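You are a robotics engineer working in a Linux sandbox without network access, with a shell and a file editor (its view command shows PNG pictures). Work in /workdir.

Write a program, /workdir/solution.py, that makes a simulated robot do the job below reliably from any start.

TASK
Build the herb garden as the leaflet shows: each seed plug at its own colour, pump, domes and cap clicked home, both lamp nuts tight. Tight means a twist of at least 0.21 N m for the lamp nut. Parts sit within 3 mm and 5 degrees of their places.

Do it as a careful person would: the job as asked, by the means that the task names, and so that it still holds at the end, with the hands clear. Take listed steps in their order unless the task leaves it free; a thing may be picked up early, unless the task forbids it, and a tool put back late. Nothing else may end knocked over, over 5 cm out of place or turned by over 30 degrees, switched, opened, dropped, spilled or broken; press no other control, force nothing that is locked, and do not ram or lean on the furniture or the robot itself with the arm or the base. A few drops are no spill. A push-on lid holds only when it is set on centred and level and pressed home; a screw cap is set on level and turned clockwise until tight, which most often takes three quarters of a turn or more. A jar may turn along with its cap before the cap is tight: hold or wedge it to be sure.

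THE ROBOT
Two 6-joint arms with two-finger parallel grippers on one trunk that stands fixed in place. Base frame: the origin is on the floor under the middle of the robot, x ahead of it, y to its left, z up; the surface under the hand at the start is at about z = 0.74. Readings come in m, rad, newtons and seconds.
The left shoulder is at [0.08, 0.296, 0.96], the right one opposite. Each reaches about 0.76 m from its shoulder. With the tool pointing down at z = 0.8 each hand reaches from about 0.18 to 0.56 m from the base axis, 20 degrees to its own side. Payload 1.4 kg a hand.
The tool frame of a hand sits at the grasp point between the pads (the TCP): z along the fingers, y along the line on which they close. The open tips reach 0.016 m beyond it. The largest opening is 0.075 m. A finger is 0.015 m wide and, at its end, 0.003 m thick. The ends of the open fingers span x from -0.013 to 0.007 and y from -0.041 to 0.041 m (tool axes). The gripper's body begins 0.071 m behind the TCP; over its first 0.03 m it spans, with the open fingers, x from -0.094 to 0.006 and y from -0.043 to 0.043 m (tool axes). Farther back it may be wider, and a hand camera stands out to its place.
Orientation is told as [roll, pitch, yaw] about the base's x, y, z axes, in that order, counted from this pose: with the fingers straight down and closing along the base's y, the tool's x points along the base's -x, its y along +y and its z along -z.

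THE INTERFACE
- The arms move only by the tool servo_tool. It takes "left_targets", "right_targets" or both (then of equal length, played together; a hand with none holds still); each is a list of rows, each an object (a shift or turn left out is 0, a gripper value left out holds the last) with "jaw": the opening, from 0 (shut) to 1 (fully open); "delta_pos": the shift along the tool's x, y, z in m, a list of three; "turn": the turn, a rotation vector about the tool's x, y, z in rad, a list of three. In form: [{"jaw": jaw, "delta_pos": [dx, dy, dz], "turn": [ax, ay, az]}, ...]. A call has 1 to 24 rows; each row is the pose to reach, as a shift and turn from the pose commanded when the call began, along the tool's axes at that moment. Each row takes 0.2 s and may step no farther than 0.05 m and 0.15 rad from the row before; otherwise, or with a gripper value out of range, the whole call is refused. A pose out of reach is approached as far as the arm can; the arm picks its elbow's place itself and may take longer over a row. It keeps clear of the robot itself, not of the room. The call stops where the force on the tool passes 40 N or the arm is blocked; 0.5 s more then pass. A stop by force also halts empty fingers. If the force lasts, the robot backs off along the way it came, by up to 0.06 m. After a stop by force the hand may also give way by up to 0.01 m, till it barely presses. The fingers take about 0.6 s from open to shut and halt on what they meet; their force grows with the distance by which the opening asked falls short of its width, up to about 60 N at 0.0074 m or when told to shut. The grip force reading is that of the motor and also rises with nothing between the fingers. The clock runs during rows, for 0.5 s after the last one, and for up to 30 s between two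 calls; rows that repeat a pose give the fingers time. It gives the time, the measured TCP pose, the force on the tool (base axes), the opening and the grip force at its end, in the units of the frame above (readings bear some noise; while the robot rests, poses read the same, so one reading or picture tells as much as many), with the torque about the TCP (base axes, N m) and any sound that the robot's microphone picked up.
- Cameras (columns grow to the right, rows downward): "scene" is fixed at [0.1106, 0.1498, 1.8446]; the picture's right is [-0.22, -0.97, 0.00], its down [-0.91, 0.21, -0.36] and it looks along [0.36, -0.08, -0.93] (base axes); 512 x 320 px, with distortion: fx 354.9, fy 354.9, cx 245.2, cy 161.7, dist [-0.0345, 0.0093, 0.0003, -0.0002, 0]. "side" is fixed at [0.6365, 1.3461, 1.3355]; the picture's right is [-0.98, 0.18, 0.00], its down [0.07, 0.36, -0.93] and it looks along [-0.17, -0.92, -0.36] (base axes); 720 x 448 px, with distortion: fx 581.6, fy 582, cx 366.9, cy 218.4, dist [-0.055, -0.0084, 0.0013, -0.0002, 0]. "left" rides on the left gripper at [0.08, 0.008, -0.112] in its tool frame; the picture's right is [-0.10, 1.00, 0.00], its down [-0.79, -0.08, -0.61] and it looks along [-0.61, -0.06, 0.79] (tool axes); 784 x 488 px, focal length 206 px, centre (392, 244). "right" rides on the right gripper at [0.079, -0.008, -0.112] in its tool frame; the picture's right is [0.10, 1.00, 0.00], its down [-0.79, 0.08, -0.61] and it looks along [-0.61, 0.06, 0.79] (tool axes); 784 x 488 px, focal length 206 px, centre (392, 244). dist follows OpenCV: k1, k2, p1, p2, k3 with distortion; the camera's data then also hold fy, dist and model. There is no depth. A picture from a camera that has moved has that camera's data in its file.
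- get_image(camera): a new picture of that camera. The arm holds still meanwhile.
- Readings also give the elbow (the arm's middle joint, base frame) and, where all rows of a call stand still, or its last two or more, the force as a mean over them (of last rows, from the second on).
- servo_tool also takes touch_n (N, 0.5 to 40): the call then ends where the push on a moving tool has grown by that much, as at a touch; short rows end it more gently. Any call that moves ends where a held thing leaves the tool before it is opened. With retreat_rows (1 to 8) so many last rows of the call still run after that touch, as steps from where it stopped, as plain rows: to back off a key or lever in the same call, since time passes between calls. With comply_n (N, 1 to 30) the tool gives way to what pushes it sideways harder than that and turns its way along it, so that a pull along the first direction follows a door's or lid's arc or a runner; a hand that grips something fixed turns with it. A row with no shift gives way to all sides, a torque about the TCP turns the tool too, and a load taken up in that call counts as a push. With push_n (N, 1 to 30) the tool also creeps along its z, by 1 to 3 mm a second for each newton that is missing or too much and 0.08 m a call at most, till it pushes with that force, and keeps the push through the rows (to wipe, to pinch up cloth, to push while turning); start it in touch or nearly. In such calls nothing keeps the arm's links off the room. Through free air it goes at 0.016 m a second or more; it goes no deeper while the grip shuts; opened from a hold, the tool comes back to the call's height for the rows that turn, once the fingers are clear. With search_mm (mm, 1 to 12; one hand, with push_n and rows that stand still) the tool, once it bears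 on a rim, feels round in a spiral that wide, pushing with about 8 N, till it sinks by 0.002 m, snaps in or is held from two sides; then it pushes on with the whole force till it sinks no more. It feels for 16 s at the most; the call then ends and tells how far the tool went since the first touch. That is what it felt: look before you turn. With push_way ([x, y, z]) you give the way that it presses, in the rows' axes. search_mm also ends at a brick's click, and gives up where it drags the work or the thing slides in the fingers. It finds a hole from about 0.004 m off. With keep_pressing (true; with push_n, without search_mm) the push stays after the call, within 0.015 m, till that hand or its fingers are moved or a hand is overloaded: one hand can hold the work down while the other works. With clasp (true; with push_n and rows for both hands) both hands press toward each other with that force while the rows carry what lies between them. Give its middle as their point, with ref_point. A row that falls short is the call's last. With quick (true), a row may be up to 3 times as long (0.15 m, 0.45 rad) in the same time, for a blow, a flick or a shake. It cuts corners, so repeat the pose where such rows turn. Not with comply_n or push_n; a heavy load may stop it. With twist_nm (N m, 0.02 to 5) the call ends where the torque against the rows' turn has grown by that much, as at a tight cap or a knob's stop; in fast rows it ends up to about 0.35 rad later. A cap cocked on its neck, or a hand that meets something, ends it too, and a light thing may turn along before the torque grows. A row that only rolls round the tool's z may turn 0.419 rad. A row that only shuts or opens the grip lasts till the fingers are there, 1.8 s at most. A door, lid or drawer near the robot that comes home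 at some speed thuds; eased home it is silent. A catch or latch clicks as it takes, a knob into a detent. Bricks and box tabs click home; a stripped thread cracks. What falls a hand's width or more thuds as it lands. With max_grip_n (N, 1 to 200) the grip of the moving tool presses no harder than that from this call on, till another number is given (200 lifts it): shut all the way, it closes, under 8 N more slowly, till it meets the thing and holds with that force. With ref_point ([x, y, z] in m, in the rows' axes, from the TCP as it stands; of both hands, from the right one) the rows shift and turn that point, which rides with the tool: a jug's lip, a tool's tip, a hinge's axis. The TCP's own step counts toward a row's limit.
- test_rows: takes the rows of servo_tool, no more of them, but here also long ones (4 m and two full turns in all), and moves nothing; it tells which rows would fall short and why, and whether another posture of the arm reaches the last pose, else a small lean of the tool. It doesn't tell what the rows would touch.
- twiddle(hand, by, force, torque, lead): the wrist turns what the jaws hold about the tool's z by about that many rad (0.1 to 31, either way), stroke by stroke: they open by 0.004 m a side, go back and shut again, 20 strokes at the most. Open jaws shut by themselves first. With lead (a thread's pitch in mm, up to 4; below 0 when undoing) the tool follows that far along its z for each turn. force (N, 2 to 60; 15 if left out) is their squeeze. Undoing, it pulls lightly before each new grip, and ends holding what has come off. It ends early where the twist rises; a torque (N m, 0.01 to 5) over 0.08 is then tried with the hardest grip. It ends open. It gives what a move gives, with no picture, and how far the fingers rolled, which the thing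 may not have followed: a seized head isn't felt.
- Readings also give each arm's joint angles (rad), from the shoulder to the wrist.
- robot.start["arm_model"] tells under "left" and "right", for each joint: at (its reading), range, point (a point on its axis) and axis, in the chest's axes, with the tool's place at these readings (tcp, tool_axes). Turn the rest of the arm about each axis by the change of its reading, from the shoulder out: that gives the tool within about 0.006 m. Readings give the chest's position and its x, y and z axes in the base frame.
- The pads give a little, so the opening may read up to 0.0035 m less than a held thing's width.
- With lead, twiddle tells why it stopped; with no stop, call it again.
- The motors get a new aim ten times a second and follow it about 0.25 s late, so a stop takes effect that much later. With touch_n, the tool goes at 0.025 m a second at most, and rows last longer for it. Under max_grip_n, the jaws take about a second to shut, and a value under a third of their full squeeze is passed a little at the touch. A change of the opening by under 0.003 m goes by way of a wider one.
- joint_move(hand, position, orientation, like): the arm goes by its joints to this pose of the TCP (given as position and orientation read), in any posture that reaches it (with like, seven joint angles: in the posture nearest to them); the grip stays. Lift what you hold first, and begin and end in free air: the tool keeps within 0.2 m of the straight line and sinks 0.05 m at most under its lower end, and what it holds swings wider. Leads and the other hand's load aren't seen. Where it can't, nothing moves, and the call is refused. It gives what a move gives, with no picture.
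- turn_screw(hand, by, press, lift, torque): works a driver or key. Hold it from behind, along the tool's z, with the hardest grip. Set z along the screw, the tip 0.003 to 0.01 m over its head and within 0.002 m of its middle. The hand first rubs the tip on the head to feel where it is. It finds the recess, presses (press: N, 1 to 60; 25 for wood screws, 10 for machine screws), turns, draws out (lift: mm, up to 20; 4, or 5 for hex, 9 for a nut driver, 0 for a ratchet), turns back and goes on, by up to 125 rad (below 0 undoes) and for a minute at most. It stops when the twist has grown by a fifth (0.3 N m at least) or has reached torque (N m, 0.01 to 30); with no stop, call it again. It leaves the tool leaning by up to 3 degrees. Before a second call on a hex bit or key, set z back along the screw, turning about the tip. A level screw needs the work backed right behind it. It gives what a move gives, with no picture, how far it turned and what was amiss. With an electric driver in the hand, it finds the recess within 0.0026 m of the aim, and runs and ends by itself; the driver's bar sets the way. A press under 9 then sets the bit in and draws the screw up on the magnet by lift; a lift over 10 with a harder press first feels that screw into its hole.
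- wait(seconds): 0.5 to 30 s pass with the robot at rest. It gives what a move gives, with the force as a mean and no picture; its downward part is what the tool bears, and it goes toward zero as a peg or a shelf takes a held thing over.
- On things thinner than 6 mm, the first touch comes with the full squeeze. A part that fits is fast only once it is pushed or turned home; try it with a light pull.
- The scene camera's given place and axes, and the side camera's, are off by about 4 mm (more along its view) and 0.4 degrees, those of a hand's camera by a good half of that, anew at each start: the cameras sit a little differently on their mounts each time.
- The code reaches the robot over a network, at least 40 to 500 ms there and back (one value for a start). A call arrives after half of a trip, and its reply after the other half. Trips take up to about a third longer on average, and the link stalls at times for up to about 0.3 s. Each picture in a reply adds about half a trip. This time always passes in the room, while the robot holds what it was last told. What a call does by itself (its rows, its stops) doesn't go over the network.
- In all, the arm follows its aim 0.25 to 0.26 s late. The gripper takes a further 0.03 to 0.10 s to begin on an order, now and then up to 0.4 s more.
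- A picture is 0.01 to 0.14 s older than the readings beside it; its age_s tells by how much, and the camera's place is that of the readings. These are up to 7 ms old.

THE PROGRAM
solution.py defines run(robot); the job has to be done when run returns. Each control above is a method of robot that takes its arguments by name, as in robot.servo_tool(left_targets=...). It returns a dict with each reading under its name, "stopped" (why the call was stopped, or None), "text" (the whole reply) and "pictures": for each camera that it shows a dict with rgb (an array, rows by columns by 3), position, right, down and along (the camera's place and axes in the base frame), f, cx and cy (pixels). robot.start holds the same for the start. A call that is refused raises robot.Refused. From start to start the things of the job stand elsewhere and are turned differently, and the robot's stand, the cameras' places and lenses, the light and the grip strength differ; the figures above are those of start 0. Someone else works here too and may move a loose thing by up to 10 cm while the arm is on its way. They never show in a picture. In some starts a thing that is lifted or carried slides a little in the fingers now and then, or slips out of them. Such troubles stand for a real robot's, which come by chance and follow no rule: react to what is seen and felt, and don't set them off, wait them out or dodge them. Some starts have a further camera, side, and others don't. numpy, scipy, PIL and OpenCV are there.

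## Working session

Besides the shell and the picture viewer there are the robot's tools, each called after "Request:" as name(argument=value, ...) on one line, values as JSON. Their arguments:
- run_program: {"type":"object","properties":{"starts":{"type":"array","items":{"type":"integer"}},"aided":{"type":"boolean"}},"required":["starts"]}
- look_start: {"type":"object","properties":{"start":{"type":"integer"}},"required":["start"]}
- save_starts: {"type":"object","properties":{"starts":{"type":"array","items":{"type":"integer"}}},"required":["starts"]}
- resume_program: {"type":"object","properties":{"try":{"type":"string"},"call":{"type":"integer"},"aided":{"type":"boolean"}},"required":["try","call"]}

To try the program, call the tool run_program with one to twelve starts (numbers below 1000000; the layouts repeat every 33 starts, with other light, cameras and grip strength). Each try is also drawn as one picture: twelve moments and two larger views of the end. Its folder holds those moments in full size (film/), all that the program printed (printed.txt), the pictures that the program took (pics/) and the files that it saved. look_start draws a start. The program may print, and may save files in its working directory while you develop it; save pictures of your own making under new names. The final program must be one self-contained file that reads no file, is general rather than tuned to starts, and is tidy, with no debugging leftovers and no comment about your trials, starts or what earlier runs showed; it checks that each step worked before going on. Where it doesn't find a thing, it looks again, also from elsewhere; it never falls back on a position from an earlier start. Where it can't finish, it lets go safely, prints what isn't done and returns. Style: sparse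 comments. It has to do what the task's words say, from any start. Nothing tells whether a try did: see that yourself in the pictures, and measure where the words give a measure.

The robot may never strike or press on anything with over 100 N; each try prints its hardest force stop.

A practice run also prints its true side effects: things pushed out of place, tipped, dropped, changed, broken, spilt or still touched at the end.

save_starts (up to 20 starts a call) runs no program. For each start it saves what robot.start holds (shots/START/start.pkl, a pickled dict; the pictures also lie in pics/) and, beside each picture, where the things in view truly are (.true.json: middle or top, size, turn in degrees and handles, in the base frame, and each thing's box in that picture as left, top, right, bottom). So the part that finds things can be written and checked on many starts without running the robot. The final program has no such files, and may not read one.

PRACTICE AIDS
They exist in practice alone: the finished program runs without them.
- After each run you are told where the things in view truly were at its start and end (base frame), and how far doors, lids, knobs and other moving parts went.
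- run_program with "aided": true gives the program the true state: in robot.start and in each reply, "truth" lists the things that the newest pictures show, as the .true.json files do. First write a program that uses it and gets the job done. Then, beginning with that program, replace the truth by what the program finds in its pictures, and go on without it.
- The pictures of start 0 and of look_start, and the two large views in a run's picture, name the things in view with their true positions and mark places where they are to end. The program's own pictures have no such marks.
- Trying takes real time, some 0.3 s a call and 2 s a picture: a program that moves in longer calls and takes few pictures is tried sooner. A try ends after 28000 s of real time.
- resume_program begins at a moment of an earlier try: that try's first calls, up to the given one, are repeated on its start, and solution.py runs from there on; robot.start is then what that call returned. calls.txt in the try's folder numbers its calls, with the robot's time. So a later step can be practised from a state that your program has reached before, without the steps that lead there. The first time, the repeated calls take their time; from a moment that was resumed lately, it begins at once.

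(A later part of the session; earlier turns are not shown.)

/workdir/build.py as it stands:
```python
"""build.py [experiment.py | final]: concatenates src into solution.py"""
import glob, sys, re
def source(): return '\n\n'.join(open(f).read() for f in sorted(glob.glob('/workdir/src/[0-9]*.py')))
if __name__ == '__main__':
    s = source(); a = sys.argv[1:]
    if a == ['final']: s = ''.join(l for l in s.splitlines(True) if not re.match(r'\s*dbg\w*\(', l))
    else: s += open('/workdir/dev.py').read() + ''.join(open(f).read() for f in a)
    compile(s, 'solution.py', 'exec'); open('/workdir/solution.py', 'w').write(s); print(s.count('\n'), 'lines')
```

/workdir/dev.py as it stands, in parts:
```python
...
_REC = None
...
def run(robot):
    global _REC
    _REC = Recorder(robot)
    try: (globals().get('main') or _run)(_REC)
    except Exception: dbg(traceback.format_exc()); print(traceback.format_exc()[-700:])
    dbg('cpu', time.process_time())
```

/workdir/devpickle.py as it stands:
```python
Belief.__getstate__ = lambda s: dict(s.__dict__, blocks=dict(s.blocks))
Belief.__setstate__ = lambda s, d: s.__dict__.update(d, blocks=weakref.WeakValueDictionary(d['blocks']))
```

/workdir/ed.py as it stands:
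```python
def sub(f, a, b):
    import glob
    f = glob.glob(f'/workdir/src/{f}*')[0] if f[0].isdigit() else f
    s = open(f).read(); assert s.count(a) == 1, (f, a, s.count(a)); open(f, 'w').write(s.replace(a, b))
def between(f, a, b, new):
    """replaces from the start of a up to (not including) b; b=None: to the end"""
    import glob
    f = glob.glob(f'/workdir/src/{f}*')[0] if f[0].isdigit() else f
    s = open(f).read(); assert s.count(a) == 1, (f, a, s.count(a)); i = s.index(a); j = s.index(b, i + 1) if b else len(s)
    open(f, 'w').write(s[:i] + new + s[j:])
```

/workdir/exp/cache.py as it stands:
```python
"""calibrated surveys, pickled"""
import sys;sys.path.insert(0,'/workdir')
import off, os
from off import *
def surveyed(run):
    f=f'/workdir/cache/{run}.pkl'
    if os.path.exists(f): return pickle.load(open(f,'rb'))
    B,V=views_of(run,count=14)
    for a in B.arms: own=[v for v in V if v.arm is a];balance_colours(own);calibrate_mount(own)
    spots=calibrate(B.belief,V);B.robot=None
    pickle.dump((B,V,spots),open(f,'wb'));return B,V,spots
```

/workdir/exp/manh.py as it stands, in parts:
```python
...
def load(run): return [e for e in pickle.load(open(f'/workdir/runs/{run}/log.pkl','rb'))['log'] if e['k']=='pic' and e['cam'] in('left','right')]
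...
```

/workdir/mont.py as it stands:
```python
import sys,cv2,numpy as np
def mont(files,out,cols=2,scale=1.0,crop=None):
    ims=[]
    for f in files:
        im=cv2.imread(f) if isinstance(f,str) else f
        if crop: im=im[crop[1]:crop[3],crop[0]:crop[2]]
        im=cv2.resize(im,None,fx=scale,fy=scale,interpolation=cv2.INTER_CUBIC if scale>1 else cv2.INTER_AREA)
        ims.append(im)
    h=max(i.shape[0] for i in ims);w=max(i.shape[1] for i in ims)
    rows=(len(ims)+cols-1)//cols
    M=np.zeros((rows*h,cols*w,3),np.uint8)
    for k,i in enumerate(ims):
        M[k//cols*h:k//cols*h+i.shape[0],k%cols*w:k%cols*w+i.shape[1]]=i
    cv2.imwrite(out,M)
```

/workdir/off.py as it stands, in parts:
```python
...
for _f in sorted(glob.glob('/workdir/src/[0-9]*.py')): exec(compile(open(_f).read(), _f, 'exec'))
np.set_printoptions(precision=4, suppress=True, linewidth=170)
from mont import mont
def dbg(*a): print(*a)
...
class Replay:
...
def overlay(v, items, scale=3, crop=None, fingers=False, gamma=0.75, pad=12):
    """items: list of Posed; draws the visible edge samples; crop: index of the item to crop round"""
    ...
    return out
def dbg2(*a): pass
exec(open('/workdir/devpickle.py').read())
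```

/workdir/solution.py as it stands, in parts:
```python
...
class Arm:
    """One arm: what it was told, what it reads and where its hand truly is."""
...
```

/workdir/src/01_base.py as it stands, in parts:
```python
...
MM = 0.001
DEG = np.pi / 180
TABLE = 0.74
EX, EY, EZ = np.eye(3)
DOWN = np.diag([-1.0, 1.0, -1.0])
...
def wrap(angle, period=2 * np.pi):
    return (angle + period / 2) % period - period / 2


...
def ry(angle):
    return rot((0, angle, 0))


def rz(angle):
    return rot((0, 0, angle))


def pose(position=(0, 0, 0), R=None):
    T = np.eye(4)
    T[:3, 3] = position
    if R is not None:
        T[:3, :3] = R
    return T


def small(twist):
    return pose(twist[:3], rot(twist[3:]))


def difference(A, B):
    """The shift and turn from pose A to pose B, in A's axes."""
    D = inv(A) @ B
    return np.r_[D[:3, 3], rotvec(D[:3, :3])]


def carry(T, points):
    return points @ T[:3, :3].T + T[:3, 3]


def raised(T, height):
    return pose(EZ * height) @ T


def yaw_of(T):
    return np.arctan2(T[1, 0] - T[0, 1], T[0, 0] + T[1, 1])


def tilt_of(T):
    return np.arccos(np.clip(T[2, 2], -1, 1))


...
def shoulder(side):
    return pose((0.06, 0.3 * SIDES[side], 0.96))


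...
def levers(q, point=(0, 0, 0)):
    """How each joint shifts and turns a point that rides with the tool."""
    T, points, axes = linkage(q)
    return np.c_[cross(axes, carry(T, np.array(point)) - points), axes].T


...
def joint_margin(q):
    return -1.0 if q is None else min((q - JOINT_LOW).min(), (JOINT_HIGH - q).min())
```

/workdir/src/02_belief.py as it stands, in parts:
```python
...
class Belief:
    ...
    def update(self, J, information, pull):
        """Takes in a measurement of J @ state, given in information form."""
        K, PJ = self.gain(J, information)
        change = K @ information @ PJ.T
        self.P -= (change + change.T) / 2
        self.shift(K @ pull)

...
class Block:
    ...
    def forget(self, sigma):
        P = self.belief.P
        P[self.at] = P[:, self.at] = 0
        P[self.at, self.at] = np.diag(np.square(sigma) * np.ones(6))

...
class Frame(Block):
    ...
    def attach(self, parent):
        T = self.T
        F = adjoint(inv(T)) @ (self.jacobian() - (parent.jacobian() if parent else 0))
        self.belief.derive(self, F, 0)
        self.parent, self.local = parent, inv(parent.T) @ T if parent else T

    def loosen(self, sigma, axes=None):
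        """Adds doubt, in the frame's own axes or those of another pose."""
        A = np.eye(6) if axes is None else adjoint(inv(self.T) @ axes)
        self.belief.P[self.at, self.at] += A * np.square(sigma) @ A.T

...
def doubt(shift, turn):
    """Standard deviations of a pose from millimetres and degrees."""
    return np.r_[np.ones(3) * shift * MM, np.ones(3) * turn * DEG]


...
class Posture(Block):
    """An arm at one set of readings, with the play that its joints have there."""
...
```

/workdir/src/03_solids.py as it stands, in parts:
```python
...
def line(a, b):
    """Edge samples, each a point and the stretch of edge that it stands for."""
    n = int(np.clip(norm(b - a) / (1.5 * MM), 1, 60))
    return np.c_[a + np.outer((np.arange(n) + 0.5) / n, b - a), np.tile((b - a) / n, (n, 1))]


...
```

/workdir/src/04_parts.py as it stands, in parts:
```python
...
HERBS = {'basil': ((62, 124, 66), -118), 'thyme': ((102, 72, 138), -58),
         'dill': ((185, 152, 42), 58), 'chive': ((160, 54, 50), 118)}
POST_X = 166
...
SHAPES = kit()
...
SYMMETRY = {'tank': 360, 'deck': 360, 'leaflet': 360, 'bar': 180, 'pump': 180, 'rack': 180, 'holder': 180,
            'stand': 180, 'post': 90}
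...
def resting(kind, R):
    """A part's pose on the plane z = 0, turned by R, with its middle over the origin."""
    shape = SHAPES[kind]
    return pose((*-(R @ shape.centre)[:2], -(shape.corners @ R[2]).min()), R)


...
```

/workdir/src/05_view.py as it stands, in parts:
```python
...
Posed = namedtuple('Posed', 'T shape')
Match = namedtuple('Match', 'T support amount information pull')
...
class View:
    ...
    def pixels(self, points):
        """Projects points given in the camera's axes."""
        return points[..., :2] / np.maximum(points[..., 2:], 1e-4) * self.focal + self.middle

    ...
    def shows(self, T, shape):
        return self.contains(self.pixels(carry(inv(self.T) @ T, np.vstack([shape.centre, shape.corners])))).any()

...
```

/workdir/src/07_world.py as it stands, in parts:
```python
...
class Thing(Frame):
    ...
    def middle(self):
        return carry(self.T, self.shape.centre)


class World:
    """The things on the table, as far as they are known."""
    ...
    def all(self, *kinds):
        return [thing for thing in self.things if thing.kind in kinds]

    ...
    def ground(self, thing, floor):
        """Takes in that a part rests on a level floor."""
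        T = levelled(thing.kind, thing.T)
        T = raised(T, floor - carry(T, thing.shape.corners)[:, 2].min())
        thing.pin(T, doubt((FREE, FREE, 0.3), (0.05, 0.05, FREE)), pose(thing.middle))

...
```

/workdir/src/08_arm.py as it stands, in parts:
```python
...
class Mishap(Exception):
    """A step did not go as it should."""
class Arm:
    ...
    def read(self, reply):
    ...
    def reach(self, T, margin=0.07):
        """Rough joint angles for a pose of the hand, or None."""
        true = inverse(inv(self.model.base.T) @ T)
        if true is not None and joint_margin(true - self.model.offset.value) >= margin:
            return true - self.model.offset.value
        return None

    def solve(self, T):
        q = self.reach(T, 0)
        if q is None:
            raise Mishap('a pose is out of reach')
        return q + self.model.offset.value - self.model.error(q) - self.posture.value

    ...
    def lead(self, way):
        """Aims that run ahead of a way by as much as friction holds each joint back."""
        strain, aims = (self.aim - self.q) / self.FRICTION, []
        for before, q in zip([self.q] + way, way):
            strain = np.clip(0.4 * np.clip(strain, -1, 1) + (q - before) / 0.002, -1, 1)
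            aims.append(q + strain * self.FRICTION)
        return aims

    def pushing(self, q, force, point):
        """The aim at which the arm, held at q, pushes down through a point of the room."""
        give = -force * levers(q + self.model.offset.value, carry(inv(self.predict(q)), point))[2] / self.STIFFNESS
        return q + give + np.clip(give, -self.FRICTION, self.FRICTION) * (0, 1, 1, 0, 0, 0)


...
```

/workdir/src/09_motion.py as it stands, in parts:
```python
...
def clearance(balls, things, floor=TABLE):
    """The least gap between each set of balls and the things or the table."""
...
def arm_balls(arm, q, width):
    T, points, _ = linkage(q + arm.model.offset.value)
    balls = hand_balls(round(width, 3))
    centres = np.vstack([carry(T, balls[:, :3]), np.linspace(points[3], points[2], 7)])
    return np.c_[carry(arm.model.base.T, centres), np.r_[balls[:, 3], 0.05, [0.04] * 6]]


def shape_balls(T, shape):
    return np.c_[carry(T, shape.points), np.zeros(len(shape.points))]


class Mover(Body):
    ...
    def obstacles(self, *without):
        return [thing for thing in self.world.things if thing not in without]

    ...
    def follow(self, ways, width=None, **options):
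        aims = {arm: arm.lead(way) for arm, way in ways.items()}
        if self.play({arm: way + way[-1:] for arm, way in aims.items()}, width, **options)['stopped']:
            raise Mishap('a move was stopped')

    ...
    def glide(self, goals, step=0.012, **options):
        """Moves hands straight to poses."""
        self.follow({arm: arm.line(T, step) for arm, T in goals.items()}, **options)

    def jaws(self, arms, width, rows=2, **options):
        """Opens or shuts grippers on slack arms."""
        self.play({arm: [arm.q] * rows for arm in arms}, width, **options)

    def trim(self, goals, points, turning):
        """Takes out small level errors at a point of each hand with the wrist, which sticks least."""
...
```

```bash
cd /workdir && cat > src/10_grasps.py <<'EOF'
# ---------------------------------------------------------------- choosing grasps

Grip = namedtuple('Grip', 'widths tips force')
Hold = namedtuple('Hold', 'cost arm lean azimuth width G')


def all_round(width):
    return dict.fromkeys(range(0, 360, 15), width)


# A part's width (mm) at each turn of the hand about it, the height of the fingertips on it, and the squeeze.
GRIPS = {'basket': Grip(all_round(32), 41, 15), 'dome': Grip(all_round(39.8), 12, 30),
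         'cap': Grip(all_round(35.6), 4.5, 40), 'nut': Grip(all_round(30.4), 3, 25),
         'deck': Grip(all_round(26.6), 8, 50), 'pump': Grip({0: 31.7, 90: 39.7, 180: 31.7, 270: 39.7}, 11, 40),
         'post': Grip(dict.fromkeys((0, 90, 180, 270), 15.8), 122, 50), 'bar': Grip({0: 48, 180: 48}, 3, 30),
         'tank': Grip({90: 37, 270: 37}, 55, 35), **dict.fromkeys(HERBS, Grip(all_round(24), 48, 12))}
LEANS = (0, 10, 20, 30, 40, 50, 57)
STEEP_LEANS = (-45, -38, 63, 70)
SPARE = 0.014
PAD = np.array([0.5, 0, 10]) * MM


@functools.lru_cache(maxsize=None)
def grasp_pose(kind, lean, azimuth):
    """The hand's pose in a part's axes."""
    tips = max(6.1 * np.sin(lean * DEG), -4.2 * np.sin(lean * DEG)) + 6 * max(np.cos(lean * DEG), 0)
    return pose(EZ * (GRIPS[kind].tips + tips) * MM, rz(azimuth * DEG) @ ry(-lean * DEG) @ DOWN) @ pose(-PAD)


def hover_height(kind):
    return max(0.03, SHAPES[kind].high[2] - GRIPS[kind].tips * MM + 0.012)


def awkwardness(q, T, gap):
    lean = np.arccos(-T[2, 2]) / DEG
    return (abs(lean - 10) / 15 + (q[5] / 1.2) ** 2 + 2 * abs(q[4]) + 6 * max(0, 0.75 - q[2])
            + 6 * max(0, 0.2 - joint_margin(q)) + 500 * max(0, 0.008 - gap))


def matching(kind, picks, puts):
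    """The cheapest pair of holds that are one and the same grip on a part."""
    period = SYMMETRY.get(kind, 1)
    cheapest = {(hold.arm, hold.lean, hold.azimuth % period): hold for hold in reversed(puts)}
    pairs = [(pick, cheapest.get((pick.arm, pick.lean, pick.azimuth % period))) for pick in picks]
    return min(((pick.cost + put.cost, pick, put) for pick, put in pairs if put), key=lambda p: p[0], default=None)


class Planner(Mover):
    """Decides how to hold a part, and where to set it down between two grips."""

    def rate(self, arm, poses, width, rise, things):
        """The cost of each pose of the hand; infinite where it can't come down there from above."""
        costs, usable = np.full(len(poses), np.inf), []
        for k, T in enumerate(poses):
            above = arm.reach(raised(T, rise))
            q = None if above is None else arm.reach(T)
            if q is not None:
                usable.append((k, above, arm_balls(arm, q, width)))
        if usable:
            balls = np.array([entry[2] for entry in usable])
            for (k, above, _), gap in zip(usable, clearance(balls, things, TABLE - MM)):
                if gap > 1.5 * MM:
                    costs[k] = awkwardness(above, poses[k], gap)
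        return costs

    def holds(self, thing, T, leans=LEANS, arms=None, at=(0, 0, 0), rise=0, without=()):
        """The ways to hold a part that lies at this pose, the best first."""
        kind, found = thing.kind, []
        widths, things = GRIPS[kind].widths, self.obstacles(thing, *without)
        for arm, width in itertools.product(arms or self.arms, set(widths.values())):
            grips = [(lean, azimuth, pose(at) @ grasp_pose(kind, lean, azimuth))
                     for lean in leans for azimuth in widths if widths[azimuth] == width]
            grips = [grip for grip in grips if abs(T[2] @ grip[2][:, 1]) < 0.3 and T[2] @ grip[2][:, 2] < -0.3]
            costs = self.rate(arm, [T @ G for _, _, G in grips], width * MM + SPARE, max(rise, hover_height(kind)), things)
            found += [Hold(cost + 10 * abs(T[2] @ G[:, 1]), arm, lean, azimuth, width * MM, G)
                      for cost, (lean, azimuth, G) in zip(costs, grips) if cost < np.inf]
        return sorted(found, key=lambda hold: hold.cost)

    def any_holds(self, thing, T):
        return self.holds(thing, T, LEANS + STEEP_LEANS + tuple(range(80, 315, 10) if tilt_of(T) > 0.5 else ()))

    def spots(self, thing, arms, reserved):
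        """Free places for a part, the handiest first."""
        world = self.world
        if thing.kind == 'deck':
            yield carry(world.all('tank')[0].T, EZ * SHAPES['tank'].high[2])
            return
        low, high = world.bounds
        places = np.array(list(itertools.product(*map(np.arange, low + 0.04, high - 0.04, (0.01, 0.01)), [TABLE])))
        bar = world.all('bar')[0]
        if thing.kind != 'nut' and not bar.parent:
            places = np.vstack([places, carry(bar.T, np.linspace((-0.12, 0, 0.0158), (0.12, 0, 0.0158), 25))])
        room = np.full(len(places), 1.0)
        for other in self.obstacles(thing) + reserved:
            outside = np.abs(carry(inv(other.T), places) - other.shape.centre) - (other.shape.high - other.shape.centre)
            level = np.maximum(outside, 0) * norm(other.T[:2, :3], axis=0)
            room = np.minimum(room, norm(level, axis=1) + (other is bar) * (places[:, 2] > TABLE + 0.01))
        cost = 2 * norm(places - thing.middle, axis=1) + 50 * np.maximum(0, 0.065 - room)
        for arm in arms:
            cost += 10 * np.maximum(0, np.abs(norm(places[:, :2] - shoulder(arm.side)[:2, 3], axis=1) - 0.37) - 0.07)
        cost[room < 0.032] = np.inf
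        while cost.min() < np.inf:
            place = places[cost.argmin()]
            cost[norm(places - place, axis=1) < 0.04] = np.inf
            yield place

    def plan(self, thing, puts, reserved=None):
        """The hold with which to pick a part up, and the pose in between, unless that hold is one of the puts."""
        kind, picks = thing.kind, self.any_holds(thing, thing.T)
        if not picks:
            raise Mishap(f'the {kind} cannot be gripped where it is')
        direct = matching(kind, picks, puts)
        if direct:
            return direct[1], None
        arms, options = {hold.arm for hold in picks[:1] + puts[:1]}, []
        rests = [np.eye(3)] + [thing.T[:3, :3]] * int(tilt_of(thing.T) > 0.5)
        for place in itertools.islice(self.spots(thing, arms, reserved or []), 25):
            onward = puts
            for R in rests:
                period = SYMMETRY.get(kind, 1) if R[2, 2] > 0.9 else 360
                for yaw in range(0, period, 30):
                    T = pose(place) @ resting(kind, rz(yaw * DEG) @ R)
                    there = self.any_holds(thing, T)
                    first, second = matching(kind, picks, there), matching(kind, there, onward or there)
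                    if first and second:
                        options.append((first[0] + second[0] + 0.3 * len(options), first[1], T))
                if options:
                    break
                onward = there
            if len(options) >= 3:
                break
        if not options:
            raise Mishap(f'there is no place to set the {kind} down')
        return min(options, key=lambda option: option[0])[1:]
EOF
cat > src/11_hands.py <<'EOF'
# ---------------------------------------------------------------- picking and placing

class Seat(Frame):
    """Where a part ends: how deep it goes in, how hard it is pushed, and how far off and leaning it may come."""

    def __init__(self, anchor, place, depth, force, play, lean):
        self.parent, self.local = anchor, pose(np.array(place) * MM)
        self.depth, self.force, self.play = depth * MM, force, play * MM
        self.leans = [angle for angle in LEANS + STEEP_LEANS if abs(angle) <= lean]


class Handler(Planner):
    """Picks parts up, sets them down and fits them."""

    def confirm(self, arm, *things):
        for thing, match in zip(things, self.look(arm, *things)):
            if match.amount > 10 and match.support < 0.45:
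                raise Mishap(f'the {thing.kind} is not where it should be')

    def approach(self, goals, level=1.5 * MM, upright=1.8 * MM):
        """Brings hands straight to poses, and tries again till they are near enough."""
        self.glide(goals)
        bias = dict.fromkeys(goals, 0)
        for _ in range(4):
            misses = {arm: T[:3, 3] - arm.T[:3, 3] for arm, T in goals.items()}
            dbg('  approach', *[m / MM for m in misses.values()])
            far = [arm for arm, miss in misses.items() if abs(miss[2]) > upright or norm(miss) > 0.008]
            near = [arm for arm, miss in misses.items() if norm(miss[:2]) > level]
            if far:
                bias.update({arm: bias[arm] + 0.6 * misses[arm][2] for arm in far})
                self.follow({arm: [arm.solve(raised(goals[arm], bias[arm] + rise)) for rise in (0.009, 0.01, 0.004, 0)]
                             for arm in far})
            elif near:
                self.trim({arm: goals[arm] for arm in near}, {arm: arm.T[:3, 3] for arm in near}, False)
            else:
                return

    def grasp(self, thing, *holds):
        """Closes one hand or both on a part."""
        def goals(rise):
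            return {hold.arm: raised(thing.T @ hold.G, rise) for hold in holds}

        rise, width = hover_height(thing.kind), holds[0].width
        arms = list(goals(0))
        self.go({arm: arm.solve(T) for arm, T in goals(rise).items()}, width + SPARE)
        thing.loosen(doubt((0.5, 0.5, 0), 0), np.eye(4))
        for arm in arms:
            self.confirm(arm, thing)
        if max(norm((T - arm.T)[:2, 3]) for arm, T in goals(rise).items()) > 3.5 * MM:
            self.approach(goals(rise), 3.5 * MM, 5 * MM)
        self.approach(goals(0))
        self.jaws(arms, 0, max_grip_n=GRIPS[thing.kind].force)
        dbg('gripped', thing.kind, [arm.width - width for arm in arms])
        if any(abs(arm.width - width + MM) > 4 * MM for arm in arms):
            self.jaws(arms, width + SPARE)
            self.glide(goals(rise))
            raise Mishap(f'the fingers did not close on the {thing.kind}')

    def pick(self, thing, hold):
        arm = hold.arm
        dbg('pick', thing.kind, arm.side, 'lean', hold.lean, 'cost %.1f' % hold.cost, thing.T[:3, 3])
        self.grasp(thing, hold)
        slid = difference(inv(thing.T) @ arm.T, hold.G) * (1, 0, 1, 0, 1, 0)
        thing.parent, thing.local, arm.held = arm, small(slid) @ inv(hold.G), thing
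        thing.forget(0)
        thing.loosen(doubt((1.2, 0.4, 1.2), (1, 2, 1)), arm.T)
        self.glide({arm: raised(arm.T, hover_height(thing.kind))})
        self.confirm(arm, thing)
        dbg('  in hand', difference(hold.G, inv(thing.local)) / doubt(1, 1))

    def release(self, arm):
        thing, arm.held = arm.held, None
        thing.attach(None)
        thing.loosen(doubt(1.5, 1.5 * min(1, 0.04 / thing.shape.radius)))
        self.jaws([arm], arm.width + SPARE)
        self.glide({arm: raised(arm.T, hover_height(thing.kind))})
        self.confirm(arm, thing)

    def best_spin(self, arm, T, rise):
        """Of the turns that leave a held part alike, the one that suits the arm best at this pose."""
        thing = arm.held
        spins = [pose(R=rz(angle * DEG)) for angle in range(0, 360, SYMMETRY.get(thing.kind, 10))]
        poses = [T @ spin @ inv(thing.local) for spin in spins]
        costs = self.rate(arm, poses, arm.width + SPARE - 3 * MM, rise - 5 * MM, self.obstacles(thing))
        costs += [20 * abs(hand_pose[2, 1]) for hand_pose in poses]
        if costs.min() == np.inf:
            raise Mishap(f'the {thing.kind} cannot be brought there in this grip')
        return spins[costs.argmin()]

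    def set_down(self, arm, T):
        thing = arm.held
        T = T @ self.best_spin(arm, raised(T, 3 * MM), 0.03)
        dbg('set down', thing.kind, T[:3, 3])
        self.go({arm: arm.solve(raised(T, 0.025) @ inv(thing.local))})
        thing.loosen(doubt((1, 0.1, 1), (0.2, 1.5, 0.2)), arm.T)
        self.confirm(arm, thing)
        self.approach({arm: T @ inv(thing.local)}, 6 * MM, 1.5 * MM)
        self.release(arm)
        self.world.ground(thing, carry(T, thing.shape.corners)[:, 2].min())

    def line_up(self, arm, seat, spin):
        """Puts a held part where lowering the shoulder alone will bring it into its seat."""
        thing, turning = arm.held, arm.held.kind in SYMMETRY
        for attempt in range(7):
            self.confirm(arm, seat.parent, thing)
            mouth, T = raised(seat.T @ spin, seat.depth), thing.T
            sinking = levers(arm.posture.angles, thing.local[:3, 3])[:3, 1]
            miss = mouth[:3, 3] - T[:3, 3]
            miss -= sinking * miss[2] / sinking[2]
            turn = wrap(yaw_of(mouth) - yaw_of(T)) * turning
            dbg('  line up', miss[:2] / MM, 'turn %.2f tilt %.1f height %.1f' % (turn / DEG, tilt_of(T) / DEG, (T - mouth)[2, 3] / MM))
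            if norm(miss) + abs(turn) * thing.shape.high[0] < seat.play * (1 + 0.1 * attempt):
                break
            self.trim({arm: pose(T[:3, 3] + miss, rz(turn) @ T[:3, :3]) @ inv(thing.local)}, {arm: T[:3, 3]}, turning)

    def enter(self, arm, seat, spin):
        """Lowers a held part into the mouth of its seat; lifts it and tries anew when it lands on the rim."""
        thing = arm.held
        for _ in range(6):
            self.approach({arm: raised(seat.T @ spin, seat.depth + 5 * MM) @ inv(thing.local)}, 5 * MM, 3 * MM)
            self.line_up(arm, seat, spin)
            drop = (thing.T - seat.T)[2, 3] - seat.depth + 6 * MM
            dip = np.eye(6)[1] * -drop / levers(arm.posture.angles, thing.local[:3, 3])[2, 1]
            self.follow({arm: list(np.linspace(arm.q, arm.q + dip, 5)[1:])})
            sunk = seat.depth - (thing.T - seat.T)[2, 3]
            dbg('  sunk %.1f' % (sunk / MM), difference(seat.T @ spin, thing.T) / doubt(1, 1))
            if sunk > 2.5 * MM:
                return
        raise Mishap(f'the {thing.kind} does not go in')

    def press(self, arm, T, force, point):
        """Goes straight to a pose and pushes down there. Returns what was heard."""
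        way = arm.line(T, 0.005)
        aims = arm.lead(way) + [arm.pushing(way[-1], force * share, point) for share in (0.25, 0.5, 0.75, 1, 1)]
        return self.play({arm: aims})['text']

    def insert(self, arm, seat):
        thing = arm.held
        spin = self.best_spin(arm, raised(seat.T, 3 * MM), seat.depth + 0.03)
        self.go({arm: arm.solve(raised(seat.T @ spin, self.overhead(seat)) @ inv(thing.local))})
        thing.loosen(doubt((1, 0.1, 1), (0.2, 1.5, 0.2)), arm.T)
        self.confirm(arm, seat.parent, thing)
        self.enter(arm, seat, spin)
        self.press(arm, seat.T @ spin @ inv(thing.local), seat.force, seat.T[:3, 3])
        dbg('  pressed', difference(seat.T @ spin, thing.T) / doubt(1, 1))
        self.world.all('tank')[0].loosen(doubt((0.7, 0.7, 0), (0, 0, 0.2)))
        self.release(arm)
        dbg('fitted', thing.kind, difference(seat.T @ spin, thing.T) / doubt(1, 1))
        thing.attach(seat.parent)

    def overhead(self, seat):
        """How high over its seat a part is brought first."""
        return max(seat.depth, TABLE + SHAPES['tank'].high[2] - seat.T[2, 3]) + 0.02
EOF
cat > src/12_job.py <<'EOF'
# ---------------------------------------------------------------- the job

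SMALL = ('basket', 'dome', 'cap', 'nut', 'pump', *HERBS)


def between(A, B, share):
    return A @ small(difference(A, B) * share)


class Gardener(Handler):
    def ends(self, T):
        """For each arm, the sign of x at the end of a long part that is nearer to it."""
        return {arm: arm.sign * np.sign(T[1, 0]) for arm in self.arms}

    def workplace(self, tank):
        """The pose, straight ahead of which the way is free, in which both sockets are best reached."""
        fixed, options = self.obstacles(tank, *self.world.all(*SMALL)), []
        ahead = np.sign(tank.T[1, 0]) * 90
        for x, y, turn in itertools.product(np.arange(0.41, 0.56, 0.01), np.arange(-0.12, 0.17, 0.01), range(-9, 10, 3)):
            T = pose((x, y, TABLE), rz((ahead + turn) * DEG))
            far = max(norm((carry(T, EX * end * POST_X * MM) - shoulder(arm.side)[:3, 3])[:2])
                      for arm, end in self.ends(T).items())
            options.append((far + 0.001 * abs(turn), T))
        bar = self.world.all('bar')
        for _, T in sorted(options, key=lambda option: option[0]):
            balls = np.array([shape_balls(between(tank.T, T, share), tank.shape) for share in (0.35, 0.7, 1)])
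            if clearance(balls[-1], bar, 0) > 0.029 and clearance(balls, fixed, 0).min() > 0.008:
                return T
        raise Mishap('there is no room to draw the tank nearer')

    def tank_holds(self, tank, way):
        small_parts, chosen = self.world.all(*SMALL), []
        for arm, end in self.ends(tank.T).items():
            holds = [hold for y in (-0.02, 0, 0.02)
                     for hold in self.holds(tank, tank.T, arms=[arm], at=(end * 0.1655, y, 0), without=small_parts)]
            costs = [self.rate(arm, [T @ hold.G for T in way], hold.width + SPARE, 0.03,
                               self.obstacles(tank, *small_parts)).mean()
                     + self.rate(arm, [tank.T @ hold.G], hold.width + SPARE, 0, [tank])[0] for hold in holds]
            if min(costs, default=np.inf) == np.inf:
                raise Mishap('the tank is out of reach')
            chosen.append(holds[np.argmin(costs)])
        return chosen

    def draw_tank(self):
        """Clears the way and draws the tank near enough to work on it with upright hands."""
        tank = self.world.all('tank')[0]
        goal = self.workplace(tank)
        way = [between(tank.T, goal, share) for share in np.linspace(0, 1, 16)]
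        holds = self.tank_holds(tank, way)
        dbg('tank goal', goal[:3, 3], yaw_of(goal) / DEG, [h.lean for h in holds])
        balls = np.vstack([shape_balls(T, tank.shape) for T in way]
                          + [arm_balls(h.arm, h.arm.reach(T @ h.G), h.width + SPARE) for T in way for h in holds])
        for thing in sorted(self.world.all(*SMALL), key=lambda thing: -thing.shape.high[2]):
            if clearance(balls, [thing], 0) < 0.008:
                hold, T = self.plan(thing, [], [Posed(T, tank.shape) for T in way])
                self.pick(thing, hold)
                self.set_down(hold.arm, T)
        dbg_save(self, 'cleared')
        self.grasp(tank, *holds)
        grips = {arm: inv(tank.T) @ arm.T for arm in self.arms}
        self.follow({arm: [arm.solve(T @ G) for T in way] for arm, G in grips.items()})
        self.jaws(self.arms, holds[0].width + SPARE)
        tank.local = goal
        tank.forget(doubt((8, 5, 0.2), (0.05, 0.05, 2)))
        self.glide({arm: raised(arm.T, 0.04) for arm in self.arms})
        for arm in self.arms:
            self.confirm(arm, tank)
        dbg('tank', difference(goal, tank.T) / doubt(1, 1))

    def fit(self, kind, seat):
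        for _ in range(4):
            loose = [thing for thing in self.world.all(kind) if thing not in self.fitted]
            thing = min(loose, key=lambda thing: thing.middle[0])
            puts = self.holds(thing, seat.T, seat.leans, rise=self.overhead(seat))
            if not puts:
                raise Mishap(f'the place of the {kind} cannot be reached')
            hold, T = self.plan(thing, puts)
            self.pick(thing, hold)
            if T is None:
                self.insert(hold.arm, seat)
                self.fitted.append(thing)
                dbg_save(self, kind + str(len(self.fitted)))
                return thing
            self.set_down(hold.arm, T)

    def build(self):
        self.fitted = []
        self.survey()
        dbg_save(self, 'survey')
        self.draw_tank()
        dbg_save(self, 'drawn')
        tank = self.world.all('tank')[0]
        self.fit('pump', Seat(tank, (0, 0, 7), 6, 20, 0.6, 20))
        deck = self.fit('deck', Seat(tank, (0, 0, 64.5), 5, 4, 0.7, 30))
        baskets = {herb: self.fit('basket', Seat(deck, (x, 0, -31.3), 36, 2, 1.8, 60)) for herb, (_, x) in HERBS.items()}
        for herb, basket in baskets.items():
            self.fit(herb, Seat(basket, (0, 0, 3), 46, 2, 2, 70))


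def run(robot):
    Gardener(robot).build()
EOF
python - <<'EOF'
from ed import *
sub('dev.py','def dbg2(*a): pass\n','''def dbg2(*a): pass
def dbg_reply(r):
    extra = [l for l in r['text'].splitlines() if not l.startswith(('time_s', 'left_', 'right_', 'chest', 'left joints', 'right joints'))]
    if extra: dbg('    >>', ' | '.join(extra)[:300])
def dbg_trim(arm, step): pass
def dbg_view(G, view, things, matches):
    dbg('    look', view.arm.side, *['%s %.2f/%d' % (t.kind, m.support, m.amount) for t, m in zip(things, matches)])
    pickle.dump((_REC.n, view.arm.side, view.T, view.posture.T, view.width, view.arm.balance, [(t.kind, t.T, t in things) for t in G.world.things]), _VIEWS); _VIEWS.flush()
def dbg_save(G, name):
    robot, G.robot = G.robot, None
    open(f'state_{name}.pkl', 'wb').write(dumps(G)); G.robot = robot; dbg('SAVED', name)
''')
sub('dev.py','''    global _REC
''','''    global _REC, _VIEWS
    _VIEWS = open('views.pkl', 'wb')
''')
sub('dev.py','precision=4','precision=3')
sub('build.py',"open('/workdir/dev.py').read()","open('/workdir/dev.py').read() + open('/workdir/devpickle.py').read()")
open('devpickle.py','a').write('''import io
class _P(pickle.Pickler):
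    def persistent_id(s, o):
        if isinstance(o, type) and globals().get(o.__name__) is o and o.__module__ in (__name__, 'builtins') : return ('c', o.__name__)
        if isinstance(o, Shape):
            for k, v in SHAPES.items():
                if v is o: return ('s', k)
class _U(pickle.Unpickler):
    def persistent_load(s, p): return globals()[p[1]] if p[0] == 'c' else SHAPES[p[1]]
def dumps(o): f = io.BytesIO(); _P(f).dump(o); return f.getvalue()
def load_state(run, name, robot=None):
    G = _U(open(f'/workdir/runs/{run}/state_{name}.pkl', 'rb')).load(); G.robot = robot; return G
''')
open('off.py','a').write('dbg_reply = dbg_trim = dbg_view = dbg_save = dbg2\n')
EOF
cat > exp/fake.py <<'EOF'
"""dry run of the plans with a perfect robot and no pictures"""
import sys;sys.path[:0]=['/workdir','/workdir/exp']
import off
from off import *
from cache import surveyed
class Fake(Gardener):
    t=0
    def play(s,ways,width=None,**o):
        s.t+=0.9+0.2*max(map(len,ways.values()))
        for a,w in ways.items():
            a.q=a.aim=w[-1];a.posture=Posture(a.model,a.q,np.zeros(6),a.posture)
            if width is not None: a.width=width or s.want
        return dict(stopped=None,text='click')
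    def grasp(s,t,*h): s.want=h[0].width;super().grasp(t,*h)
    def look(s,arm,*things): s.t+=0.5;return [Match(t.T,1,100,0,0) for t in things]
    def survey(s): pass
Arm.lead=lambda s,w:list(w);Arm.pushing=lambda s,q,f,p:q
def fake(run):
    f=f'/workdir/cache/w{run}.pkl'
    if os.path.exists(f'/workdir/runs/{run}/state_survey.pkl'): G=load_state(run,'survey')
    else:
        if not os.path.exists(f):
            G,V,spots=surveyed(run);G.world=World(G.belief,V);G.world.survey(V,spots);open(f,'wb').write(dumps(G))
        G=off._U(open(f,'rb')).load()
    G.__class__=Fake;return G
if __name__=='__main__':
  v='-v' in sys.argv
  for run in [a for a in sys.argv[1:] if a!='-v']:
    log=[];off.dbg=lambda *a:(log.append(a),v and print(*a));G=fake(run);t0=time.process_time()
    try: G.build()
    except Mishap as e: print('MISHAP',e)
    print(run,'sim %.0f cpu %.0f'%(G.t,time.process_time()-t0),*[l[1:] for l in log if l[0]=='tank goal'],' '.join({'pick':lambda:f'{l[1]}:{l[2][0]}{l[4]}','set down':lambda:'v','tight route':lambda:'T%.0f'%(l[1]*1000)}.get(l[0])() for l in log if l[0] in('pick','set down','tight route')))
EOF
python exp/fake.py 012_start4 012_start10 013_start{0,1,3,8,21} 2>&1 | tail -30
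```

```text
/workdir/src/10_grasps.py:35: RuntimeWarning: invalid value encountered in arccos
  lean = np.arccos(-T[2, 2]) / DEG
012_start4 sim 414 cpu 4 (array([ 0.42, -0.05,  0.74]), np.float64(-87.0), [10, 10]) pump:l10 v cap:l10 v nut:l10 v nut:r10 v pump:l10 deck:l10 T-7 basket:l10 basket:l10 basket:l20 basket:l50 basil:r20 thyme:r10 dill:r30 chive:r10
012_start10 sim 420 cpu 6 (array([ 0.48, -0.  ,  0.74]), np.float64(-90.0), [10, 10]) basil:r10 v pump:l20 v cap:r10 v T-0 nut:r10 T-0 v nut:r10 v pump:l20 deck:l20 basket:l10 basket:l10 basket:l30 basket:l50 basil:l10 thyme:r30 dill:r40 chive:r10
013_start0 sim 470 cpu 6 (array([0.44, 0.06, 0.74]), np.float64(-96.0), [0, 20]) basil:r10 v pump:l10 v cap:r10 v nut:r10 v nut:r10 v pump:l10 deck:l10 basket:l10 basket:l10 basket:l30 basket:l50 basil:r40 thyme:r30 dill:r130 v dill:r70 chive:r10
013_start1 sim 478 cpu 5 (array([ 0.42, -0.  ,  0.74]), np.float64(90.0), [10, 20]) basil:r10 v thyme:r260 v pump:l10 v cap:l10 v nut:r10 v nut:r10 v pump:l10 deck:l10 basket:l30 basket:l20 basket:l10 basket:l40 basil:r10 thyme:l70 dill:r20 chive:r30
013_start3 sim 496 cpu 8 (array([ 0.42, -0.  ,  0.74]), np.float64(-90.0), [20, 10]) thyme:r10 v T-0 basil:r10 v pump:l10 v cap:l10 v nut:r10 v nut:r10 v pump:l10 deck:l10 T-0 basket:l10 basket:l10 basket:l20 basket:l50 basil:l10 thyme:r20 dill:r120 v T-3 dill:r70 T-4 T-5 chive:r10
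MISHAP there is no free way for the arm
013_start8 sim 439 cpu 5 (array([ 0.41, -0.  ,  0.74]), np.float64(-90.0), [10, 10]) basil:r10 v pump:l10 v cap:r10 v nut:l10 v pump:l10 deck:l10 basket:l10 basket:l10 basket:l10 basket:l20 basil:l10 thyme:r20 dill:r10 chive:r260 v chive:r-45 T-20
013_start21 sim 430 cpu 6 (array([ 0.44, -0.  ,  0.74]), np.float64(-90.0), [10, 10]) pump:l10 v cap:l10 v nut:r10 v nut:l10 v pump:l10 deck:l10 T-7 basket:l10 basket:l10 basket:l20 basket:l30 basil:r30 thyme:r30 dill:r80 v dill:r70 chive:r10
```

```bash
cd /workdir && sed -i 's/lean = np.arccos(-T\[2, 2\]) \/ DEG/lean = 180 - tilt_of(T) \/ DEG/' src/10_grasps.py && cat > see.py <<'EOF'
"""see.py RUN CALL[:kind[:radius_px]] ... [-n no overlay]: the pictures of these calls with the believed edges"""
from off import *
def load_views(run):
    f = open(f'/workdir/runs/{run}/views.pkl', 'rb'); D = {}
    while True:
        try: e = pickle.load(f); D[e[0]] = e
        except EOFError: return D
class V_(View):
    T = None
    def __init__(s, R, e):
        n, side, s.T, P, s.width, bal, s.things = e; N = namedtuple('N', 'T balance'); s.posture = s.arm = N(P, bal)
        s.rgb = np.ascontiguousarray(cv2.imread(R.files[n])[..., ::-1]); p = R.L[n][2]['pictures'][side]; s.focal = p['f']; s.middle = np.array([p['cx'], p['cy']]) - 0.5
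        s.lens = np.array([[s.focal, 0, s.middle[0]], [0, s.focal, s.middle[1]], [0, 0, 1]])
if __name__ == '__main__':
    run = glob.glob(f'/workdir/runs/{sys.argv[1]}')[0].split('/')[-1]; R = Replay(run); D = load_views(run); ims = []
    for a in sys.argv[2:]:
        if a == '-n': continue
        a = a.split(':'); v = V_(R, D[min(D, key=lambda n: abs(n - int(a[0])))])
        items = [Posed(T, SHAPES[k]) for k, T, _ in v.things if v.shows(T, SHAPES[k])] * ('-n' not in sys.argv)
        if len(a) == 1: ims.append(overlay(v, items, 1)); continue
        k, T, _ = max((t for t in v.things if t[0] == a[1]), key=lambda t: t[2] - norm(t[1][:3, 3] - v.posture.T[:3, 3])); r = int(a[2]) if len(a) > 2 else 60
        c = v.pixels(carry(inv(v.T) @ T, np.array(eval(a[3])) * MM if len(a) > 3 else SHAPES[k].centre)); ims.append(overlay(v, items, 200 / r, (*(c - r), *(c + r))))
    mont(ims, '/workdir/v/a.png', min(len(ims), 2 if ims[0].shape[1] > 500 else 3 if len(ims) != 4 else 4))
EOF
python build.py
```

```text
1791 lines
```

Request:
run_program(starts=[4])

```text
start 4: the program ran to its end; ended at 124 s after 86 calls; force stops 0; side effects: none; picture: runs/015_start4/film.png
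truly, at the start (base frame, m): garden tank middle [0.55, -0.076, 0.775], turned -97.0 degrees; pod deck middle [0.453, 0.197, 0.751], turned -177.0 degrees; pod basket middle [0.297, 0.434, 0.764], turned 41.0 degrees; basil seed plug middle [0.402, -0.341, 0.776], turned -89.0 degrees; pod basket middle [0.432, 0.299, 0.764], turned 73.0 degrees; thyme seed plug middle [0.462, -0.34, 0.776], turned -89.0 degrees; pod basket middle [0.435, 0.41, 0.764], turned 28.0 degrees; dill seed plug middle [0.671, -0.337, 0.77], turned 117.0 degrees; pod basket middle [0.751, 0.292, 0.764], turned -14.0 degrees; chive seed plug middle [0.342, -0.342, 0.776], turned -89.0 degrees; lamp bar middle [0.305, -0.095, 0.748], turned -90.0 degrees; lamp post middle [0.491, -0.514, 0.835], turned -84.0 degrees; lamp post middle [0.575, -0.504, 0.835], turned -84.0 degrees; water pump middle [0.403, 0.016, 0.758], turned -96.0 degrees; pod dome middle [0.339, -0.557, 0.758], turned 165.0 degrees; pod dome middle [0.409, -0.408, 0.758], turned -90.0 degrees
truly, at the end (base frame, m): garden tank middle [0.55, -0.075, 0.775], turned -97.0 degrees; pod deck middle [0.453, 0.197, 0.751], turned -177.0 degrees; pod basket middle [0.297, 0.434, 0.764], turned 41.0 degrees; basil seed plug middle [0.403, -0.341, 0.776], turned -89.0 degrees; pod basket middle [0.432, 0.299, 0.764], turned 73.0 degrees; thyme seed plug middle [0.463, -0.34, 0.776], turned -89.0 degrees; pod basket middle [0.435, 0.41, 0.764], turned 28.0 degrees; dill seed plug middle [0.671, -0.337, 0.77], turned 117.0 degrees; pod basket middle [0.751, 0.292, 0.764], turned -14.0 degrees; chive seed plug middle [0.343, -0.342, 0.776], turned -89.0 degrees; lamp bar middle [0.305, -0.095, 0.748], turned -90.0 degrees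; lamp post middle [0.491, -0.514, 0.835], turned -84.0 degrees; lamp post middle [0.575, -0.504, 0.835], turned -84.0 degrees; water pump middle [0.3, 0.019, 0.774], turned -150.0 degrees; pod dome middle [0.339, -0.557, 0.758], turned 165.0 degrees; pod dome middle [0.409, -0.408, 0.758], turned -90.0 degrees
 recent call last):
  File "solution.py", line 1775, in run
    try: (globals().get('main') or _run)(_REC)
         ~~~~~~~~~~~~~~~~~~~~~~~~~~~~~~~^^^^^^
  File "solution.py", line 1734, in run
    Gardener(robot).build()
    ~~~~~~~~~~~~~~~~~~~~~^^
  File "solution.py", line 1723, in build
    self.draw_tank()
    ~~~~~~~~~~~~~~^^
  File "solution.py", line 1692, in draw_tank
    self.grasp(tank, *holds)
    ~~~~~~~~~~^^^^^^^^^^^^^^
  File "solution.py", line 1526, in grasp
    self.confirm(arm, thing)
    ~~~~~~~~~~~~^^^^^^^^^^^^
  File "solution.py", line 1496, in confirm
    raise Mishap(f'the {thing.kind} is not where it should be')
<run_path>.Mishap: the tank is not where it should be
```

```bash
cd /workdir; wc -l runs/015_start4/dbg.txt; grep -v found runs/015_start4/dbg.txt | cut -c1-170 | head -120
```

```text
97 runs/015_start4/dbg.txt
[23 21s] leaflet [ 0.683 -0.069  0.74 ] [-0.002 -0.001  0.     0.     0.    -0.003] 0.703831579068314
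[23 21s] SAVED survey
[23 21s] tank goal [ 0.41 -0.06  0.74] -90.0 [10, 10]
[23 21s] pick pump left lean 10 cost 0.4 [0.392 0.015 0.74 ]
[26 43s]     look left pump 0.91/87
[27 44s]   approach [ 0.842 -0.056  1.493]
[28 46s]   approach [ 1.323  0.714 -1.276]
[29 47s]   approach [ 0.831  0.049 -1.397]
[30 48s] gripped pump [-0.0005000000000000074]
[32 50s]     look left pump 0.87/76
[32 50s]   in hand [ 0.182  0.023 -1.731 -0.012 -0.167 -0.053]
[32 50s] set down pump [0.294 0.013 0.755]
[34 53s]     look left pump 0.85/74
[35 54s]   approach [ 2.532 -4.6   -0.227]
[38 57s]     look left pump 0.93/85
[38 57s] pick cap left lean 10 cost 1.4 [ 0.387 -0.052  0.74 ]
[40 59s]     look left cap 0.96/75
[41 61s]   approach [ 0.229  0.775 -2.   ]
[42 62s]   approach [-0.773  1.265 -2.014]
[43 64s]   approach [-0.036  0.721  0.624]
[44 65s] gripped cap [-0.0015999999999999973]
[46 66s]     look left cap 0.86/68
[46 66s]   in hand [-0.439  0.02   0.542  0.078 -0.155 -0.018]
[46 66s] set down cap [0.505 0.345 0.74 ]
[48 71s]     look left cap 0.79/67
[49 73s]   approach [ 0.34  -0.009 -1.07 ]
[52 75s]     look left cap 0.89/75
[52 75s] pick nut right lean 10 cost 2.4 [ 0.423 -0.247  0.74 ]
[55 82s]     look right nut 0.89/56
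[56 83s]   approach [ 1.892  1.826 -0.219]
[57 85s]   approach [ 0.348  0.359 -0.411]
[58 86s] gripped nut [-0.0010000000000000009]
[60 87s]     look right nut 0.94/45
[60 87s]   in hand [ 2.683 -0.02  -3.209 -0.036  0.28   0.018]
[60 87s] set down nut [ 0.315 -0.455  0.74 ]
[62 91s]     look right nut 0.93/46
[63 92s]   approach [ 3.764 -1.862  1.068]
[66 95s]     look right nut 0.94/55
[66 95s] pick nut right lean 10 cost 2.1 [ 0.363 -0.112  0.74 ]
[68 99s]     look right nut 0.92/57
[69 100s]   approach [-1.442  2.049  2.209]
[70 101s]   approach [ 1.588 -0.358  0.62 ]
[71 103s]   approach [-0.314  0.534  0.512]
[72 104s] gripped nut [-0.0019999999999999983]
[74 105s]     look right nut 0.93/46
[74 105s]   in hand [ 0.039 -0.025  0.372 -0.047 -0.056  0.004]
[74 105s] set down nut [ 0.525 -0.325  0.74 ]
[76 109s]     look right nut 0.80/46
[77 111s]   approach [  0.155   1.172 -16.436]
[78 112s]   approach [  0.183   1.437 -15.545]
[79 114s]   approach [ -0.429   2.576 -15.103]
[80 115s]   approach [ -0.674   1.515 -14.178]
[84 119s]     look right nut 0.85/59
[84 119s] SAVED cleared
[86 124s]     look left tank 0.20/299
[86 124s] Traceback (most recent call last):
  File "solution.py", line 1775, in run
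    try: (globals().get('main') or _run)(_REC)
         ~~~~~~~~~~~~~~~~~~~~~~~~~~~~~~~^^^^^^
  File "solution.py", line 1734, in run
    Gardener(robot).build()
    ~~~~~~~~~~~~~~~~~~~~~^^
  File "solution.py", line 1723, in build
    self.draw_tank()
    ~~~~~~~~~~~~~~^^
  File "solution.py", line 1692, in draw_tank
    self.grasp(tank, *holds)
    ~~~~~~~~~~^^^^^^^^^^^^^^
  File "solution.py", line 1526, in grasp
    self.confirm(arm, thing)
    ~~~~~~~~~~~~^^^^^^^^^^^^
  File "solution.py", line 1496, in confirm
    raise Mishap(f'the {thing.kind} is not where it should be')
<run_path>.Mishap: the tank is not where it should be

[86 124s] cpu 20.280548339
```

```bash
cd /workdir && python see.py 015_start4 76 86 55 68
```

```text
(no output)
```

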